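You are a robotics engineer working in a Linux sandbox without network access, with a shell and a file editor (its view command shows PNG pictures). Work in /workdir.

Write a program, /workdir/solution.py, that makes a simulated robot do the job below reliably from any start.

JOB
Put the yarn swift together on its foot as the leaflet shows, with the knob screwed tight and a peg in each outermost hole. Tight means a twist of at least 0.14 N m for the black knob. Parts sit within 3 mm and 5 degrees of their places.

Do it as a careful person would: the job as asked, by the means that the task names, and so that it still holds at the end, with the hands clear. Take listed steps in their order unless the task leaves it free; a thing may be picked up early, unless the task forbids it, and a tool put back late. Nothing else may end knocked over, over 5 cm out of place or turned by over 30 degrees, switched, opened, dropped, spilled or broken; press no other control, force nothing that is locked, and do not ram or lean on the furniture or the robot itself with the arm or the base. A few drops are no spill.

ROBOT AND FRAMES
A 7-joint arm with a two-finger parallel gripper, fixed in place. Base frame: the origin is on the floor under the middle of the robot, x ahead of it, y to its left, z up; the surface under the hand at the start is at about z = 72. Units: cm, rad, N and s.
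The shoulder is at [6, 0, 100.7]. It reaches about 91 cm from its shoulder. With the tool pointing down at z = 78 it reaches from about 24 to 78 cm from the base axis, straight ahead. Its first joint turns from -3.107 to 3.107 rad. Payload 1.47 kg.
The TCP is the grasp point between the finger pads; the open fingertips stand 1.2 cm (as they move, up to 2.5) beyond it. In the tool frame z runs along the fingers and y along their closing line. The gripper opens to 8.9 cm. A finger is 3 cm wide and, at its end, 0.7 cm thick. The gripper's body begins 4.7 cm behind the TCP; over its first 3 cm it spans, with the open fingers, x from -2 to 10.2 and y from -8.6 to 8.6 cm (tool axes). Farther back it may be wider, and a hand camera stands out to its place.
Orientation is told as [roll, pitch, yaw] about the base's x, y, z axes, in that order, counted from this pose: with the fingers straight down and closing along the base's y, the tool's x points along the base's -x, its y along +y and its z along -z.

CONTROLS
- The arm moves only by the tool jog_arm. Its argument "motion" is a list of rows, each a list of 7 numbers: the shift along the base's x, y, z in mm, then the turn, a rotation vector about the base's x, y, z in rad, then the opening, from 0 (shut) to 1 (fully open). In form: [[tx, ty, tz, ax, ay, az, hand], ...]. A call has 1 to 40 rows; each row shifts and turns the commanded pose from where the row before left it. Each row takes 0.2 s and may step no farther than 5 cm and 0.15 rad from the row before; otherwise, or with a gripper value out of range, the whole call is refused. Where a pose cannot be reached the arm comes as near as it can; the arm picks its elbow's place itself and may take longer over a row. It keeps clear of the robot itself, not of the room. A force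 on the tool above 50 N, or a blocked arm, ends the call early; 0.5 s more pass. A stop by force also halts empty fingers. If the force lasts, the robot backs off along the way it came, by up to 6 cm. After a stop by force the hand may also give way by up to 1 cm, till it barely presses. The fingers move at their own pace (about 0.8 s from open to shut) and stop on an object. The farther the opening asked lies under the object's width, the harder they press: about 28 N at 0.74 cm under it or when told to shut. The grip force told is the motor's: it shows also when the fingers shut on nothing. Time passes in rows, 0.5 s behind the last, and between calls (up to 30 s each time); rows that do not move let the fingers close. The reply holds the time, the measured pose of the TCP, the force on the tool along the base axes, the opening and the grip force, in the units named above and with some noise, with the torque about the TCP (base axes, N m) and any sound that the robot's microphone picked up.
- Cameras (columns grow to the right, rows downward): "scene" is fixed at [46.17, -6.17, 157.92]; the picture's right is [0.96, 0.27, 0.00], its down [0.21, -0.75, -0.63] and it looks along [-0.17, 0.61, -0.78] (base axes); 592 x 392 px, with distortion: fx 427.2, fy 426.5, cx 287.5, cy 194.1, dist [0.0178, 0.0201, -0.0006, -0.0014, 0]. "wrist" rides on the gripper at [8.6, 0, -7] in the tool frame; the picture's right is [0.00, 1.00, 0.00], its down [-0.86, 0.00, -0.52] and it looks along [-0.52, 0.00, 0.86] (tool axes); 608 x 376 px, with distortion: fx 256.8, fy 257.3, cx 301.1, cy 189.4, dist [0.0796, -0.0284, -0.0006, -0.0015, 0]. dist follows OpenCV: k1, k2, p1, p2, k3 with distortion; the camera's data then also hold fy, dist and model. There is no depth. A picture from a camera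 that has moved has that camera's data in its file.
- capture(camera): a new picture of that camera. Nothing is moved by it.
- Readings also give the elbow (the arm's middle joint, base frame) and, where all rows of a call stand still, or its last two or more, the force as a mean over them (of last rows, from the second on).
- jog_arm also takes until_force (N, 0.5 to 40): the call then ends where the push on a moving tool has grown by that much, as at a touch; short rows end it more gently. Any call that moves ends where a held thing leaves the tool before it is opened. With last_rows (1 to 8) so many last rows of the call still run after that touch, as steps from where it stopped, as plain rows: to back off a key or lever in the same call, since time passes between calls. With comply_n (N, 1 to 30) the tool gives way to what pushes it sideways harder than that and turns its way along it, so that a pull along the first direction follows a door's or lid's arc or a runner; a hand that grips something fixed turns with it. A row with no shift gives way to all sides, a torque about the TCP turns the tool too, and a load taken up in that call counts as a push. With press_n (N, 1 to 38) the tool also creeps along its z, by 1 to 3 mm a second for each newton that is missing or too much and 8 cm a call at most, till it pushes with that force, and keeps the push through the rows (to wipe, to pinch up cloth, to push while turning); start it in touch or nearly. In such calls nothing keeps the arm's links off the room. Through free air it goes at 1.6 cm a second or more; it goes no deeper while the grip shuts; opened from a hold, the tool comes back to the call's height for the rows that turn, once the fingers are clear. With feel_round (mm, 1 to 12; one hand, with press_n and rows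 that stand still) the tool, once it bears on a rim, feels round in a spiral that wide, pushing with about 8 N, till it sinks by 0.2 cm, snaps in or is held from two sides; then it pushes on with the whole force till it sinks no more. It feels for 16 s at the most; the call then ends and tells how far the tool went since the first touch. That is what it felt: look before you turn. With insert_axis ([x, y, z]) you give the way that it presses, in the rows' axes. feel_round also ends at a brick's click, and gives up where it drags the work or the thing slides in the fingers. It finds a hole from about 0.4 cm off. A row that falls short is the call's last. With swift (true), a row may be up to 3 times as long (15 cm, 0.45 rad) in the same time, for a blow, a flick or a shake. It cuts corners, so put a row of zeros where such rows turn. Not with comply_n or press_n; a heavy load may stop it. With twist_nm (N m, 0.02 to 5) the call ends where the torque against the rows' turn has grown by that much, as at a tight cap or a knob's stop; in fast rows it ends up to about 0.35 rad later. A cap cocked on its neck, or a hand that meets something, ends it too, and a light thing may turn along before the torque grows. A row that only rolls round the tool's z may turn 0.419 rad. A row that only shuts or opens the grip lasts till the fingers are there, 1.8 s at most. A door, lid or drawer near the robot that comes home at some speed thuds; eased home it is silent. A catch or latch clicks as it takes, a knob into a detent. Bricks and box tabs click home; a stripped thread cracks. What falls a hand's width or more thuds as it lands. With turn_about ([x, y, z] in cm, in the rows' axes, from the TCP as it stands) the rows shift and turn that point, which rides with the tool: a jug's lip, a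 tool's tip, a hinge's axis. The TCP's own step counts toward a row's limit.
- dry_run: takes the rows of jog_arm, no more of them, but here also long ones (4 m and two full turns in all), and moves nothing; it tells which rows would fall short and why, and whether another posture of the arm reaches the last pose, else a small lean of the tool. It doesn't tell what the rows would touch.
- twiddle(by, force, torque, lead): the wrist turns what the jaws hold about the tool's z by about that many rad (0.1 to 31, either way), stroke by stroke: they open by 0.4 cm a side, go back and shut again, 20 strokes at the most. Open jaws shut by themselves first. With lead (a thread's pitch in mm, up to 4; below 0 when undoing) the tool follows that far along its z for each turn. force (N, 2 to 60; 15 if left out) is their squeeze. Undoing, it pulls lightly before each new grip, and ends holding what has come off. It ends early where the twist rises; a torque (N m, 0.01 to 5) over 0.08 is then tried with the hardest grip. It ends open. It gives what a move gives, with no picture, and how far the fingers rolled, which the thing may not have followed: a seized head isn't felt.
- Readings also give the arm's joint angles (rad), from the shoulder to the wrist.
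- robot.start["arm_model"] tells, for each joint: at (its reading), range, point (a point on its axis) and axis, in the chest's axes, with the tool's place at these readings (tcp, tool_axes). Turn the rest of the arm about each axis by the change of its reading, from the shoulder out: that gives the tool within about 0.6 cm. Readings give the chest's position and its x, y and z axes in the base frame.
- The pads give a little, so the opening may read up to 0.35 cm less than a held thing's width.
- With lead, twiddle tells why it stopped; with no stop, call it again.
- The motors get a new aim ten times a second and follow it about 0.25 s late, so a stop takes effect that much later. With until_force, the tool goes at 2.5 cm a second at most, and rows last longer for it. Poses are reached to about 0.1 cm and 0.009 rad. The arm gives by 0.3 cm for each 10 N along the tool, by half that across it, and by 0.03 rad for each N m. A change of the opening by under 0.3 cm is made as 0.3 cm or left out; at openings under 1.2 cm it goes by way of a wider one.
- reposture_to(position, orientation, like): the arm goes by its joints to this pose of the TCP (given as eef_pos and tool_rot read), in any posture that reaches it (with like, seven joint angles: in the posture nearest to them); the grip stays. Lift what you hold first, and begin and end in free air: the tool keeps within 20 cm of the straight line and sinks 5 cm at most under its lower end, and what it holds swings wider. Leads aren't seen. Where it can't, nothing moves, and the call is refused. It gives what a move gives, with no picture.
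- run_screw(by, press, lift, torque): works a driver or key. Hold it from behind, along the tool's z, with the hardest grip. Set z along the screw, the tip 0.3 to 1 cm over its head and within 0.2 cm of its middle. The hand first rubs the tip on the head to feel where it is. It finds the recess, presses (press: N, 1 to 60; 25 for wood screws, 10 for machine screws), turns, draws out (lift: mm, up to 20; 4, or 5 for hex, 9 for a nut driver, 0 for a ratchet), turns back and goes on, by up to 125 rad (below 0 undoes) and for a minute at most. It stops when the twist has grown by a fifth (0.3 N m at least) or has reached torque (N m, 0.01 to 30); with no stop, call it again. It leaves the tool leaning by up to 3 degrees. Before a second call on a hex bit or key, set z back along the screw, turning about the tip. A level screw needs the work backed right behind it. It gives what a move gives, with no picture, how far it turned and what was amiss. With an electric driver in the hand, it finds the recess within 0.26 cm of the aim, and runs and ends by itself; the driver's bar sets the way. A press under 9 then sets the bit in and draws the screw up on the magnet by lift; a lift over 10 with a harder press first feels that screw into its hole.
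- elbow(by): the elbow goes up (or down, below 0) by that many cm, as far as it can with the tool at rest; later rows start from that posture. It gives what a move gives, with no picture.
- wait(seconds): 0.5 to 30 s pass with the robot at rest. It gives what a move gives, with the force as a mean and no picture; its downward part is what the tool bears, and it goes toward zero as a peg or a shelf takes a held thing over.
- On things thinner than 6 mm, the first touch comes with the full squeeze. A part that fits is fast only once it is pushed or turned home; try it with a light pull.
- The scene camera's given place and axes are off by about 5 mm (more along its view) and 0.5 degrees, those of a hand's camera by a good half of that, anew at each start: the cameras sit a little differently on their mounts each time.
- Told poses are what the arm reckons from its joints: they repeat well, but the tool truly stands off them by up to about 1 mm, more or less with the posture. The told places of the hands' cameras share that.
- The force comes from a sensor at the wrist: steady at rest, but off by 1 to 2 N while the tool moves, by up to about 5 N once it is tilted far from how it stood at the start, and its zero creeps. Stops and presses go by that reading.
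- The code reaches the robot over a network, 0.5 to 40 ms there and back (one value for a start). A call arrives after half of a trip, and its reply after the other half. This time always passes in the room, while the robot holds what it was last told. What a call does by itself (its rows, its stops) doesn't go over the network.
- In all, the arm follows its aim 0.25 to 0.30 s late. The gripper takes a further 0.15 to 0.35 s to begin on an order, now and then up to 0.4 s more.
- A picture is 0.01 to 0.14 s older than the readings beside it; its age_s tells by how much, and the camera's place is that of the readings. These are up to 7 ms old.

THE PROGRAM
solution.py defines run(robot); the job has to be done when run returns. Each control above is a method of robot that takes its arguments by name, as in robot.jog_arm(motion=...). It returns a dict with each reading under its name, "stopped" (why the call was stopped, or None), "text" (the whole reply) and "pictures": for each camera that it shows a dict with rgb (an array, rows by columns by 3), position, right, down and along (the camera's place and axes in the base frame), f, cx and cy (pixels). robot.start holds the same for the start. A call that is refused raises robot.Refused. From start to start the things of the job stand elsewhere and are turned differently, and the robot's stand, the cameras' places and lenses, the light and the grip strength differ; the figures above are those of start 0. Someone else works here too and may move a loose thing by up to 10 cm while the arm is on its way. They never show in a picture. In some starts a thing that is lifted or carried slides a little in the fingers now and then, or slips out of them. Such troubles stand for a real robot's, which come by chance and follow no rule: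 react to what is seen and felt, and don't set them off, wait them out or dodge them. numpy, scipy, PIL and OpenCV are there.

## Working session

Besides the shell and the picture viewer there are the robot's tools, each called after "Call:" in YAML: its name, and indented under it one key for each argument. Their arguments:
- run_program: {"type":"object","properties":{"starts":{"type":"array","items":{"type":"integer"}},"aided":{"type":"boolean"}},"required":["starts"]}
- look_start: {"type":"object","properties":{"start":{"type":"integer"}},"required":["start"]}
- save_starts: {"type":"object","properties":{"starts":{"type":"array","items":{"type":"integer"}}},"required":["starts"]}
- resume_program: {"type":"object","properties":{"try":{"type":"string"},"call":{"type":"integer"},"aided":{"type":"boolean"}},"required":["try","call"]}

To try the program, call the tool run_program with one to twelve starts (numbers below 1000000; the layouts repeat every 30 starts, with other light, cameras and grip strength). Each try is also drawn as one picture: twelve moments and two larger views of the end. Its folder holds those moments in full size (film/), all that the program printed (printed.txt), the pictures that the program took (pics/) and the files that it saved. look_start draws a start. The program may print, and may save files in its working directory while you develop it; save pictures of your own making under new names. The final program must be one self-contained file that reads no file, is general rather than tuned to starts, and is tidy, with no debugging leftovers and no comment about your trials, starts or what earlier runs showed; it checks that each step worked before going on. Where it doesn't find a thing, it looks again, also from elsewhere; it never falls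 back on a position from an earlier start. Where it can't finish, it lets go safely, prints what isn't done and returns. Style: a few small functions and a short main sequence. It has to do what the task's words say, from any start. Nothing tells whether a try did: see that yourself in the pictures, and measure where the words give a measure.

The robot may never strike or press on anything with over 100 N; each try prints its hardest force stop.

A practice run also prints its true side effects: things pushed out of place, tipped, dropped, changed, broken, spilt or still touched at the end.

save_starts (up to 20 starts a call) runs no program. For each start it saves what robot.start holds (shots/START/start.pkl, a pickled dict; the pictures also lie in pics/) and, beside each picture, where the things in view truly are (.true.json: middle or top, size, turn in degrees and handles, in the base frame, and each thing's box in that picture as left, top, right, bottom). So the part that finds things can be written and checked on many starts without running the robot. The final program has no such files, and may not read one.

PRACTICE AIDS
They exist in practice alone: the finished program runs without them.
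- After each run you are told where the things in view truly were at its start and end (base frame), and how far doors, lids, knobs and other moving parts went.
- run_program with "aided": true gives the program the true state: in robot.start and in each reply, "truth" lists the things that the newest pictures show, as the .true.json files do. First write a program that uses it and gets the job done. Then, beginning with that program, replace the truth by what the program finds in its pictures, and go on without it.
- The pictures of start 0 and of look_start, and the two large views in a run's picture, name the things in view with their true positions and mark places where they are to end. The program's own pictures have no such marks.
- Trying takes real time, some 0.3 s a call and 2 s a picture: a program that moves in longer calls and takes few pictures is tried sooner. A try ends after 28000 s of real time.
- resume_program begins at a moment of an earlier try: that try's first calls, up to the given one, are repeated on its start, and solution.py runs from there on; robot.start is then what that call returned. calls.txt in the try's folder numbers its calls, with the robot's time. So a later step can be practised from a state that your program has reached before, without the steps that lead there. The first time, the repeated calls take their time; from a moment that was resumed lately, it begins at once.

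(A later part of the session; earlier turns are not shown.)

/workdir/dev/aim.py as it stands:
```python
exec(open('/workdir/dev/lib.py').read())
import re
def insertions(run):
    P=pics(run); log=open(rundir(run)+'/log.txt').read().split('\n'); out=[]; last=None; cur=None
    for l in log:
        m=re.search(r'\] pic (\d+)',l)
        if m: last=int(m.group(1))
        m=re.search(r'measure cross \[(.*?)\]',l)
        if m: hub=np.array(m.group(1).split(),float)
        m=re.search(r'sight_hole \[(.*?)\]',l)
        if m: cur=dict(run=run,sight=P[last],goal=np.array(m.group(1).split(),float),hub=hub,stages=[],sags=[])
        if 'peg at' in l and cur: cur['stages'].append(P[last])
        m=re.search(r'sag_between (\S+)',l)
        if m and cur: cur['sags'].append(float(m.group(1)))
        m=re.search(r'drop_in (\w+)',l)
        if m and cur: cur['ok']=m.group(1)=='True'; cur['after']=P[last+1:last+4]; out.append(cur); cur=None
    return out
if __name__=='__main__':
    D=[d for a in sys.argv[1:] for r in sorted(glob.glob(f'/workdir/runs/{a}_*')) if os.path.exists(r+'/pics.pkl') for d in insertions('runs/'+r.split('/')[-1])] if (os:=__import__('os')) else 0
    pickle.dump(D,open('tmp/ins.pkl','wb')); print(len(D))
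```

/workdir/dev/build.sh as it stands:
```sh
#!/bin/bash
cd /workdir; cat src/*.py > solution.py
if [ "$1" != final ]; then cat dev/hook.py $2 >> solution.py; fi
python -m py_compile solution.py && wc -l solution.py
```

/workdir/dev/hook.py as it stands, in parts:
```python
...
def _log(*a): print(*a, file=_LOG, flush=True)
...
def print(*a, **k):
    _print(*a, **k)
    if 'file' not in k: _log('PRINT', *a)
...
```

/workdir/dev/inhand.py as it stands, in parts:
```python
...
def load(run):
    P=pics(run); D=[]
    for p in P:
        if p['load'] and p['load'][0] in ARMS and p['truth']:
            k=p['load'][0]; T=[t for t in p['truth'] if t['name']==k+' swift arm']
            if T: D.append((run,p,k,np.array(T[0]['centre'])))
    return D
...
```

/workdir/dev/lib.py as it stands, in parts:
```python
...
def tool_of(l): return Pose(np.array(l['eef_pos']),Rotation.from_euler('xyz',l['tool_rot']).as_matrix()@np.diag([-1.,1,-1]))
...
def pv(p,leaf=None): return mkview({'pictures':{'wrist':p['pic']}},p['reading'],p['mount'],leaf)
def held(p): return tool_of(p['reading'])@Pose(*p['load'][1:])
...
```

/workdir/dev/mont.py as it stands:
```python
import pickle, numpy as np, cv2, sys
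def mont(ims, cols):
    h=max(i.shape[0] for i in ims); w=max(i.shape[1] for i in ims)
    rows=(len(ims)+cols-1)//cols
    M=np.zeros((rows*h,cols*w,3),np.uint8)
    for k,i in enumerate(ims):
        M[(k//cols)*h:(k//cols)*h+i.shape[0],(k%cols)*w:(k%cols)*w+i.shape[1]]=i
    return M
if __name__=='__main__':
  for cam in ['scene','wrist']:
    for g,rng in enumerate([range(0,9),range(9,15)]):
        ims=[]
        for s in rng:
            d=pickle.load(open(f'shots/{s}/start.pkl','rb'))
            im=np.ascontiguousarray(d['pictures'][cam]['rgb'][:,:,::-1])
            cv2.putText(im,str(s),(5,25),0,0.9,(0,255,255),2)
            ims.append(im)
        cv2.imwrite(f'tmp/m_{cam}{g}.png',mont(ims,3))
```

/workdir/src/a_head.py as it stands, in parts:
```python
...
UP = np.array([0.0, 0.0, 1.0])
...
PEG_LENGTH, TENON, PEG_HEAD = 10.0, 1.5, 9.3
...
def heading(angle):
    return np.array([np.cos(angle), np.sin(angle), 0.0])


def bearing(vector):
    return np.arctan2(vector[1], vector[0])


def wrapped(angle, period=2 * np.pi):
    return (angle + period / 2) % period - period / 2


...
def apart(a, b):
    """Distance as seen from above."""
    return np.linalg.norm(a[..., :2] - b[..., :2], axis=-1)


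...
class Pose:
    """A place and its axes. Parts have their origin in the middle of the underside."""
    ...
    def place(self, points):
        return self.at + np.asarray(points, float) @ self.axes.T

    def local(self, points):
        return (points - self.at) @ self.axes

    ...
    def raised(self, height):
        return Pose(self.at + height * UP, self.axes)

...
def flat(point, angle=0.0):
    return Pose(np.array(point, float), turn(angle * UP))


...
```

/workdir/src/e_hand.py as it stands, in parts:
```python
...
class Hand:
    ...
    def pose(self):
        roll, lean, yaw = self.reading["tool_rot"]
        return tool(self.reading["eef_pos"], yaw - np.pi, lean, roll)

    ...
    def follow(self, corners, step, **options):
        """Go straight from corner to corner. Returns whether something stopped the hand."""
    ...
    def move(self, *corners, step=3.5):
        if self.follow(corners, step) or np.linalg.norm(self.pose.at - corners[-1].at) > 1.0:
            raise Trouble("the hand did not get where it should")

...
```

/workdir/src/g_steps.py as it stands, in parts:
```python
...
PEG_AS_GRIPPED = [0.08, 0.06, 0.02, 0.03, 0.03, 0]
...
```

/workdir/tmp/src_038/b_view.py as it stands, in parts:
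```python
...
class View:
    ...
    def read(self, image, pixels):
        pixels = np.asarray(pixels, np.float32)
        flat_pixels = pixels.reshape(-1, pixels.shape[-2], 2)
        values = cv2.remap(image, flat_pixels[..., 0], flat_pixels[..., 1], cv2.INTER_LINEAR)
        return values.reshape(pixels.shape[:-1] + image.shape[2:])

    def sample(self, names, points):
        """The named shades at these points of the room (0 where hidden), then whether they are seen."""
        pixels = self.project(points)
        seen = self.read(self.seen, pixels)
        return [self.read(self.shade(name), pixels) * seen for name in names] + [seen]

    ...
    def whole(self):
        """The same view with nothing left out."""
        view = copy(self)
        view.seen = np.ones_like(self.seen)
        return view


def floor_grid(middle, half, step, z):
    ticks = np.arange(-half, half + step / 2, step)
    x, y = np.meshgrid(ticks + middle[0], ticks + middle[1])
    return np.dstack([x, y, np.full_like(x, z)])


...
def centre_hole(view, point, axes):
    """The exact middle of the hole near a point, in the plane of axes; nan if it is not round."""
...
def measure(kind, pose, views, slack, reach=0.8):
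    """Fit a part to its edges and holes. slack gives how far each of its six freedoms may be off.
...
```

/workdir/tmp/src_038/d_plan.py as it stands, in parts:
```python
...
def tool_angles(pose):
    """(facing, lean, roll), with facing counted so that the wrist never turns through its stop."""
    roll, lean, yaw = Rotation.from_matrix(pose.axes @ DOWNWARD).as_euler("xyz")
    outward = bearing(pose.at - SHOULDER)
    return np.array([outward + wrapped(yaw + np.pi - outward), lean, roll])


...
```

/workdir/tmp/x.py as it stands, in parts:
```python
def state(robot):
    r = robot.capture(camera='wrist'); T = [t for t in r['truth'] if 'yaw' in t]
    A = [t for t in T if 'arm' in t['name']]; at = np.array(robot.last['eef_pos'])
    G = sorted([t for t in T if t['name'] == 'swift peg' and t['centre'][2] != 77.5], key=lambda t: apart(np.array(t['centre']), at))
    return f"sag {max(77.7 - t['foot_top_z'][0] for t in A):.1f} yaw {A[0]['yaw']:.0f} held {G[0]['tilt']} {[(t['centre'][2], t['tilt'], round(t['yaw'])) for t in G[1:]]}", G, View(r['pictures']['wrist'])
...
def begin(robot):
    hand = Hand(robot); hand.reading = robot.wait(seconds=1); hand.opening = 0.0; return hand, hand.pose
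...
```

```bash
cd /workdir
cat > tmp/v.py <<'EOF'
exec(open('/workdir/dev/lib.py').read())
D=pickle.load(open('tmp/ins.pkl','rb')); R=[]
def pegs(p): return [t for t in p['truth'] if t['name']=='swift peg']
prev=None
for d in D:
    first=prev is None or prev['ok'] or prev['run']!=d['run']; prev=d
    if not first: continue
    g=Pose(*d['sight']['load'][1:]); r=Pose(*d['stages'][0]['load'][1:])
    p=d['stages'][0]; T=tool_of(p['reading']); face=tool_angles(T)[0]; F=flat(0*UP,face)
    def err(q,pose):
        T=tool_of(q['reading']); c=(T@pose).place([0,0,5]); t=min(pegs(q),key=lambda t:np.linalg.norm(c-t['centre'])); return F.local(c-t['centre'])
    qs=[d['sight'],p]
    hub=np.mean([np.array(t['centre']) for q in qs for t in q['truth'] if 'arm' in t['name'] or 'knob' in t['name']],0)
    rad=heading(bearing(d['goal']-d['hub']))
    bad=(not d['ok']) or min(d['sags'])<-.2
    R.append(dict(run=d['run'][5:],face=np.degrees(wrapped(face-bearing(rad))),lean=tool_angles(T)[1],bad=bad,mv=F.local((T@r).at-(T@g).at),eg=np.mean([err(q,g) for q in qs],0),er=np.mean([err(q,r) for q in qs],0),eh=apart(d['goal'],hub)-16.2,land=F.local(held(p).at-d['goal'])))
for k in ('mv','eg','er'):
    A=np.array([r[k] for r in R]); print(k,'mean',np.round(A.mean(0),3),'sd',np.round(A.std(0),3))
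M=np.array([r['mv'] for r in R]); E=np.array([r['eg'] for r in R]); print('corr mv vs -eg',[round(np.corrcoef(M[:,i],-E[:,i])[0,1],2) for i in (0,1)], 'slope',[round(np.polyfit(M[:,i],-E[:,i],1)[0],2) for i in (0,1)])
for r in R:
    if r['bad']: print(r['run'],round(r['face']),round(r['lean'],1),'mv',r['mv'][:2],'eg',r['eg'],'er',r['er'],'eh',round(r['eh'],2),'land',r['land'][:2])
for run in sorted({r['run'] for r in R}): print(run,'mv x',np.array([r['mv'][0] for r in R if r['run']==run]),'y',np.array([r['mv'][1] for r in R if r['run']==run]))
EOF
python tmp/v.py
```

```text
mv mean [-0.02  0.02  0.  ] sd [0.05 0.07 0.  ]
eg mean [-0.    0.   -0.01] sd [0.06 0.05 0.03]
er mean [-0.02  0.02 -0.01] sd [0.07 0.05 0.03]
corr mv vs -eg [np.float64(0.2), np.float64(0.63)] slope [np.float64(0.23), np.float64(0.47)]
037_start2 -130 0.2 mv [0.02 0.05] eg [-0.06 -0.01  0.05] er [-0.03  0.02  0.05] eh 0.01 land [-0.04 -0.05]
037_start35 -40 0.6 mv [-0.02  0.09] eg [-0.03 -0.05 -0.02] er [-0.03 -0.02 -0.02] eh -0.03 land [-0.06 -0.02]
037_start6 10 0.2 mv [0.01 0.05] eg [-0.04 -0.    0.04] er [-0.02  0.04  0.04] eh 0.02 land [ 0.01 -0.03]
039_start30 -120 0.0 mv [0.04 0.04] eg [-0.17  0.07 -0.01] er [-0.12  0.11 -0.02] eh 0.15 land [-0.02 -0.01]
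039_start36 10 0.1 mv [-0.03 -0.02] eg [ 0.11 -0.04  0.03] er [ 0.1  -0.03  0.02] eh 0.12 land [0.02 0.01]
040_start38 -140 0.1 mv [-0.11  0.03] eg [-0.01  0.01  0.03] er [-0.08  0.04  0.03] eh 0.01 land [ 0.02 -0.01]
040_start41 -170 0.0 mv [-0.06 -0.08] eg [-0.02  0.04 -0.03] er [-0.03 -0.   -0.03] eh 0.01 land [ 0.01 -0.01]
040_start60 -120 0.0 mv [-0.07  0.11] eg [-0.02 -0.02 -0.02] er [-0.04  0.04 -0.02] eh 0.06 land [ 0.02 -0.01]
040_start62 -130 0.2 mv [-0.08 -0.05] eg [-0.04  0.02  0.03] er [-0.07 -0.03  0.03] eh -0.01 land [-0.03 -0.  ]
040_start70 -140 0.1 mv [-0.02  0.11] eg [-0.08 -0.06  0.03] er [-0.08  0.02  0.03] eh 0.08 land [ 0.01 -0.02]
037_start10 mv x [-0.02  0.07  0.02 -0.1 ] y [ 0.   -0.02  0.01 -0.03]
037_start12 mv x [ 0.07 -0.07 -0.07 -0.07] y [-0.   -0.01 -0.01 -0.06]
037_start2 mv x [-0.06  0.04  0.02 -0.06] y [ 0.06 -0.07  0.05  0.02]
037_start35 mv x [-0.02 -0.08 -0.04  0.01] y [ 0.09  0.08 -0.04  0.02]
037_start39 mv x [ 0.02 -0.09  0.02  0.03] y [0.15 0.16 0.06 0.03]
037_start6 mv x [ 0.01 -0.02  0.11 -0.01] y [ 0.05  0.09 -0.08  0.06]
039_start30 mv x [-0.01 -0.09  0.04 -0.05] y [0.   0.09 0.04 0.03]
039_start31 mv x [-0.05 -0.03  0.01 -0.01] y [ 0.11 -0.14  0.04  0.05]
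039_start33 mv x [ 0.02  0.03 -0.03  0.02] y [-0.02 -0.02  0.07 -0.01]
039_start34 mv x [-0.03  0.04  0.09 -0.  ] y [ 0.17 -0.02  0.03 -0.08]
039_start36 mv x [-0.03  0.03  0.06  0.05] y [-0.02  0.09 -0.03  0.07]
039_start41 mv x [-0.02 -0.01 -0.09] y [0.08 0.05 0.  ]
039_start43 mv x [ 0.02  0.    0.11 -0.08] y [-0.12 -0.07 -0.02  0.05]
040_start38 mv x [-0.03 -0.04 -0.11] y [ 0.07 -0.03  0.03]
040_start41 mv x [-0.   -0.06] y [ 0.07 -0.08]
040_start60 mv x [ 0.02 -0.07  0.02 -0.07] y [0.04 0.12 0.09 0.11]
040_start62 mv x [-0.1  -0.   -0.08 -0.01] y [-0.02 -0.04 -0.05 -0.  ]
040_start65 mv x [ 0.04 -0.    0.03 -0.08] y [-0.1   0.06  0.08 -0.01]
040_start67 mv x [-0.04 -0.06 -0.14 -0.06] y [ 0.16  0.04 -0.06  0.1 ]
040_start69 mv x [-0.04  0.01 -0.03 -0.04] y [-0.08 -0.06  0.17  0.01]
040_start70 mv x [-0.04 -0.04 -0.02 -0.08] y [ 0.06 -0.02  0.11  0.12]
040_start74 mv x [-0.06 -0.08  0.   -0.09] y [-0.09 -0.05 -0.06  0.1 ]
```

```bash
cd /workdir
cat > tmp/v.py <<'EOF'
exec(open('/workdir/dev/lib.py').read())
from multiprocessing import Pool
D=pickle.load(open('tmp/ins.pkl','rb')); prev=None; F=[]
for d in D:
    if prev is None or prev['ok'] or prev['run']!=d['run']: F.append(d)
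    prev=d
def job(d):
    g=Pose(*d['sight']['load'][1:]); out=[]
    for p in (d['sight'],d['stages'][0]):
        T=tool_of(p['reading']); v=pv(p).whole(); fr=flat(0*UP,tool_angles(T)[0])
        q,sh=measure('peg',T@g,[v],PEG_AS_GRIPPED,0.4)
        out.append(np.r_[fr.local(q.at-(T@g).at)[:2],fr.local(q.place([0,0,9.3])-(T@g).place([0,0,9.3])),sh])
    # hole by neighbours
    p=d['sight']; v=pv(p); T=tool_of(p['reading']); fr=flat(0*UP,tool_angles(T)[0]); rad=heading(bearing(d['goal']-d['hub']))
    H=[centre_hole(v,d['goal']+TENON*UP-k*3.5*rad,np.eye(3)) for k in range(3)]
    vis=[v.sample([],d['goal']+TENON*UP-k*3.5*rad+floor_grid((0,0),.6,.6,0))[0].min() for k in range(3)]
    return np.array(out),[(H[0]-H[k])@rad-3.5*k if vis[k]>.99 else np.nan for k in (1,2)],np.degrees(wrapped(tool_angles(T)[0]-bearing(rad)))
R=Pool(2).map(job,F); A=np.array([r[0] for r in R]); H=np.array([r[1] for r in R]); face=np.array([r[2] for r in R])
np.set_printoptions(precision=3)
print('sight mean',A[:,0].mean(0),'sd',A[:,0].std(0)); print('level mean',A[:,1].mean(0),'sd',A[:,1].std(0)); print('diff mean',(A[:,1]-A[:,0]).mean(0),'sd',(A[:,1]-A[:,0]).std(0))
for n,m in (('along',abs(np.cos(np.radians(face)))>.7),('across',abs(np.cos(np.radians(face)))<=.7)):
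    print(n,'hole pitch err mean',np.nanmean(H[m],0),'sd',np.nanstd(H[m],0),np.isfinite(H[m]).sum(0))
EOF
python tmp/v.py
```

```text
sight mean [-0.02   0.022 -0.012  0.008  0.001  0.915] sd [0.052 0.071 0.037 0.036 0.003 0.057]
level mean [-0.006  0.016 -0.012  0.009  0.001  0.913] sd [0.064 0.071 0.035 0.034 0.002 0.061]
diff mean [ 0.013 -0.006  0.001  0.001  0.    -0.002] sd [0.043 0.028 0.022 0.018 0.002 0.05 ]
along hole pitch err mean [ 0.006 -0.001] sd [0.028 0.017] [29 18]
across hole pitch err mean [0.005 0.004] sd [0.013 0.014] [40 41]
```

```bash
cd /workdir && cat tmp/kick.py > tmp/x.py; cat >> tmp/x.py <<'EOF'
def probe(robot, hand, top, rad, off):
    goal = Pose(top.at + flat(0 * UP, rad).place([*off, -0.2]), top.axes)
    for _ in range(10):
        nearer = Pose(hand.pose.at + (goal.at - hand.pose.at) * [0.5, 0.5, 0.9], hand.pose.axes)
        hand.move(nearer.raised(0.3), nearer, step=0.2)
        if apart(goal.at, hand.pose.at) < 0.02: break
    a = flat(top.at, rad).local(hand.pose.at)
    hand.follow([hand.pose.raised(-0.55)] * 2, 0.08)
    b = flat(top.at, rad).local(hand.pose.at)
    s, G, _ = state(robot); hand.move(hand.pose.raised(0.6), step=0.1)
    _log('S', a[:2], b, s); return s.startswith('sag 0.0')
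def _run(robot):
    hand, top = begin(robot); rad = bearing(top.at - np.array([34.35, 44.2, 0]))
    for offs in ([(r, 0) for r in np.arange(0.4, 0, -0.03)], [(r, 0) for r in np.arange(-0.16, 0.2, 0.03)], [(0.1, t) for t in np.arange(0.36, 0, -0.03)], [(0.1, t) for t in np.arange(-0.3, 0.1, 0.03)]):
        _log('S --')
        for off in offs:
            if probe(robot, hand, top, rad, off): break
EOF
dev/build.sh dev tmp/x.py
```

```text
1377 solution.py
```

Call:
resume_program:
  try: "040_start41"
  call: 266
  aided: true

```text
start 41: the program ran to its end; ended at 1168 s after 250 calls; force stops 0; side effects: sw peg2 is still touched; picture: runs/045_start41/film.png
truly, at the start (base frame, cm): brass washer middle [39.2, 28.6, 73.4], turned -46.0 degrees; dark swift arm middle [21.6, 65.2, 72.9], turned -46.0 degrees; pale swift arm middle [18.8, 71.3, 72.9], turned -47.0 degrees; swift peg middle [52.8, 38.9, 77.5], turned -46.0 degrees; swift peg middle [50.1, 41.6, 77.5], turned -46.0 degrees; swift peg middle [50.0, 36.3, 77.5], turned -46.0 degrees; swift peg middle [47.4, 39.0, 77.5], turned -46.0 degrees; black knob middle [27.8, 58.4, 73.0], turned -156.0 degrees; peg board middle [42.5, 31.7, 73.0], turned -46.0 degrees
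truly, at the end (base frame, cm): dark swift arm middle [34.3, 44.1, 78.6], turned -43.0 degrees; pale swift arm middle [34.3, 44.2, 78.6], turned 48.0 degrees; swift peg middle [52.8, 38.9, 77.5], turned -46.0 degrees; swift peg middle [50.1, 41.6, 77.5], turned -46.0 degrees; swift peg middle [23.2, 32.3, 84.8], turned -24.0 degrees; swift peg middle [44.3, 56.0, 83.5], turned -34.0 degrees; black knob middle [34.3, 44.2, 80.6], turned -164.0 degrees; peg board middle [42.5, 31.7, 73.0], turned -46.0 degrees; leaflet middle [57.1, 59.2, 85.3], turned -45.0 degrees
```

```bash
cd /workdir && grep "^S\|heard" runs/045_start41/log.txt | sed 's/  */ /g'
```

```text
S --
S [ 0.4 -0.04] [ 0.39 -0.04 -0.8 ] sag 0.4 yaw -43 held 1 [(83.4, 1, 12)]
S [ 0.37 -0. ] [ 0.43 -0.01 -0.82] sag 0.4 yaw -42 held 1 [(83.4, 1, 12)]
S [ 0.35 -0.01] [ 0.4 -0.02 -0.67] sag 0.2 yaw -42 held 1 [(83.3, 1, 12)]
S [0.3 0. ] [ 0.28 0.01 -0.76] sag 0.4 yaw -42 held 1 [(83.4, 1, 12)]
S [ 0.28 -0.01] [ 0.32 0.01 -0.71] sag 0.3 yaw -42 held 1 [(83.3, 1, 12)]
S [0.26 0.02] [ 0.27 0.02 -0.71] sag 0.2 yaw -42 held 1 [(83.2, 1, 12)]
S [ 0.2 -0.02] [ 0.19 0.01 -0.74] sag 0.0 yaw -42 held 1 [(83.0, 0, 12)]
S --
S [-0.15 -0. ] [-0.21 -0.01 -0.69] sag 0.3 yaw -42 held 1 [(83.3, 1, 12)]
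S [-0.11 -0.01] [-0.14 -0.02 -0.74] sag 0.3 yaw -42 held 1 [(83.3, 1, 12)]
S [-0.09 0.01] [-0.09 0.04 -0.78] sag 0.4 yaw -42 held 1 [(83.4, 1, 12)]
S [-0.07 0.02] [-0.11 0. -0.71] sag 0.3 yaw -42 held 1 [(83.3, 1, 12)]
S [-0.04 0. ] [-0.03 0.02 -0.73] sag 0.1 yaw -42 held 1 [(83.1, 0, 12)]
S [-0.02 -0.01] [-0.04 0. -0.85] sag 0.0 yaw -43 held 0 [(83.6, 14, -35)]
S --
S [0.11 0.35] [ 0.11 0.34 -0.69] sag 0.3 yaw -43 held 0 [(83.8, 15, -35)]
S [0.1 0.31] [ 0.11 0.34 -0.76] sag 0.4 yaw -43 held 0 [(83.9, 15, -35)]
S [0.09 0.31] [ 0.09 0.36 -0.65] sag 0.3 yaw -43 held 0 [(83.8, 15, -35)]
S [0.09 0.27] [ 0.05 0.27 -0.72] sag 0.3 yaw -43 held 0 [(83.9, 15, -35)]
S [0.09 0.25] [ 0.1 0.2 -0.7] sag 0.3 yaw -43 held 0 [(83.8, 15, -35)]
S [0.11 0.19] [ 0.1 0.19 -0.73] sag 0.3 yaw -43 held 0 [(83.9, 15, -35)]
S [0.09 0.19] [ 0.1 0.14 -0.79] sag 0.4 yaw -43 held 0 [(84.0, 15, -35)]
S [0.09 0.14] [ 0.06 0.14 -0.81] sag 0.4 yaw -43 held 0 [(84.0, 15, -35)]
S [0.1 0.12] [ 0.1 0.13 -0.78] sag 0.4 yaw -43 held 0 [(83.9, 15, -35)]
S [0.11 0.09] [ 0.09 0.07 -0.72] sag 0.1 yaw -43 held 0 [(83.6, 14, -34)]
S [0.09 0.07] [ 0.13 0.09 -0.76] sag 0.0 yaw -43 held 0 [(83.6, 14, -34)]
S --
S [ 0.1 -0.25] [ 0.07 -0.27 -0.74] sag 0.3 yaw -43 held 0 [(83.9, 15, -34)]
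S [ 0.1 -0.25] [ 0.08 -0.25 -0.82] sag 0.4 yaw -42 held 0 [(84.0, 15, -35)]
S [ 0.1 -0.25] [ 0.09 -0.24 -0.71] sag 0.3 yaw -42 held 0 [(83.8, 15, -34)]
S [ 0.1 -0.22] [ 0.1 -0.22 -0.74] sag 0.3 yaw -42 held 0 [(83.9, 15, -34)]
S [ 0.11 -0.18] [ 0.05 -0.16 -0.72] sag 0.3 yaw -42 held 0 [(83.9, 15, -34)]
S [ 0.11 -0.15] [ 0.13 -0.15 -0.71] sag 0.3 yaw -42 held 0 [(83.9, 14, -34)]
S [ 0.1 -0.07] [ 0.12 -0.06 -0.75] sag 0.0 yaw -43 held 0 [(83.5, 14, -34)]
```

```bash
cd /workdir && ls && cat dev/build.sh && wc -l src/*
```

```text
__pycache__
data
dev
pics
runs
shots
solution.py
src
start0
tmp
#!/bin/bash
cd /workdir; cat src/*.py > solution.py
if [ "$1" != final ]; then cat dev/hook.py $2 >> solution.py; fi
python -m py_compile solution.py && wc -l solution.py
  169 src/a_head.py
  291 src/b_view.py
   84 src/c_find.py
  172 src/d_plan.py
  118 src/e_hand.py
  128 src/f_survey.py
  296 src/g_steps.py
 1258 total
```

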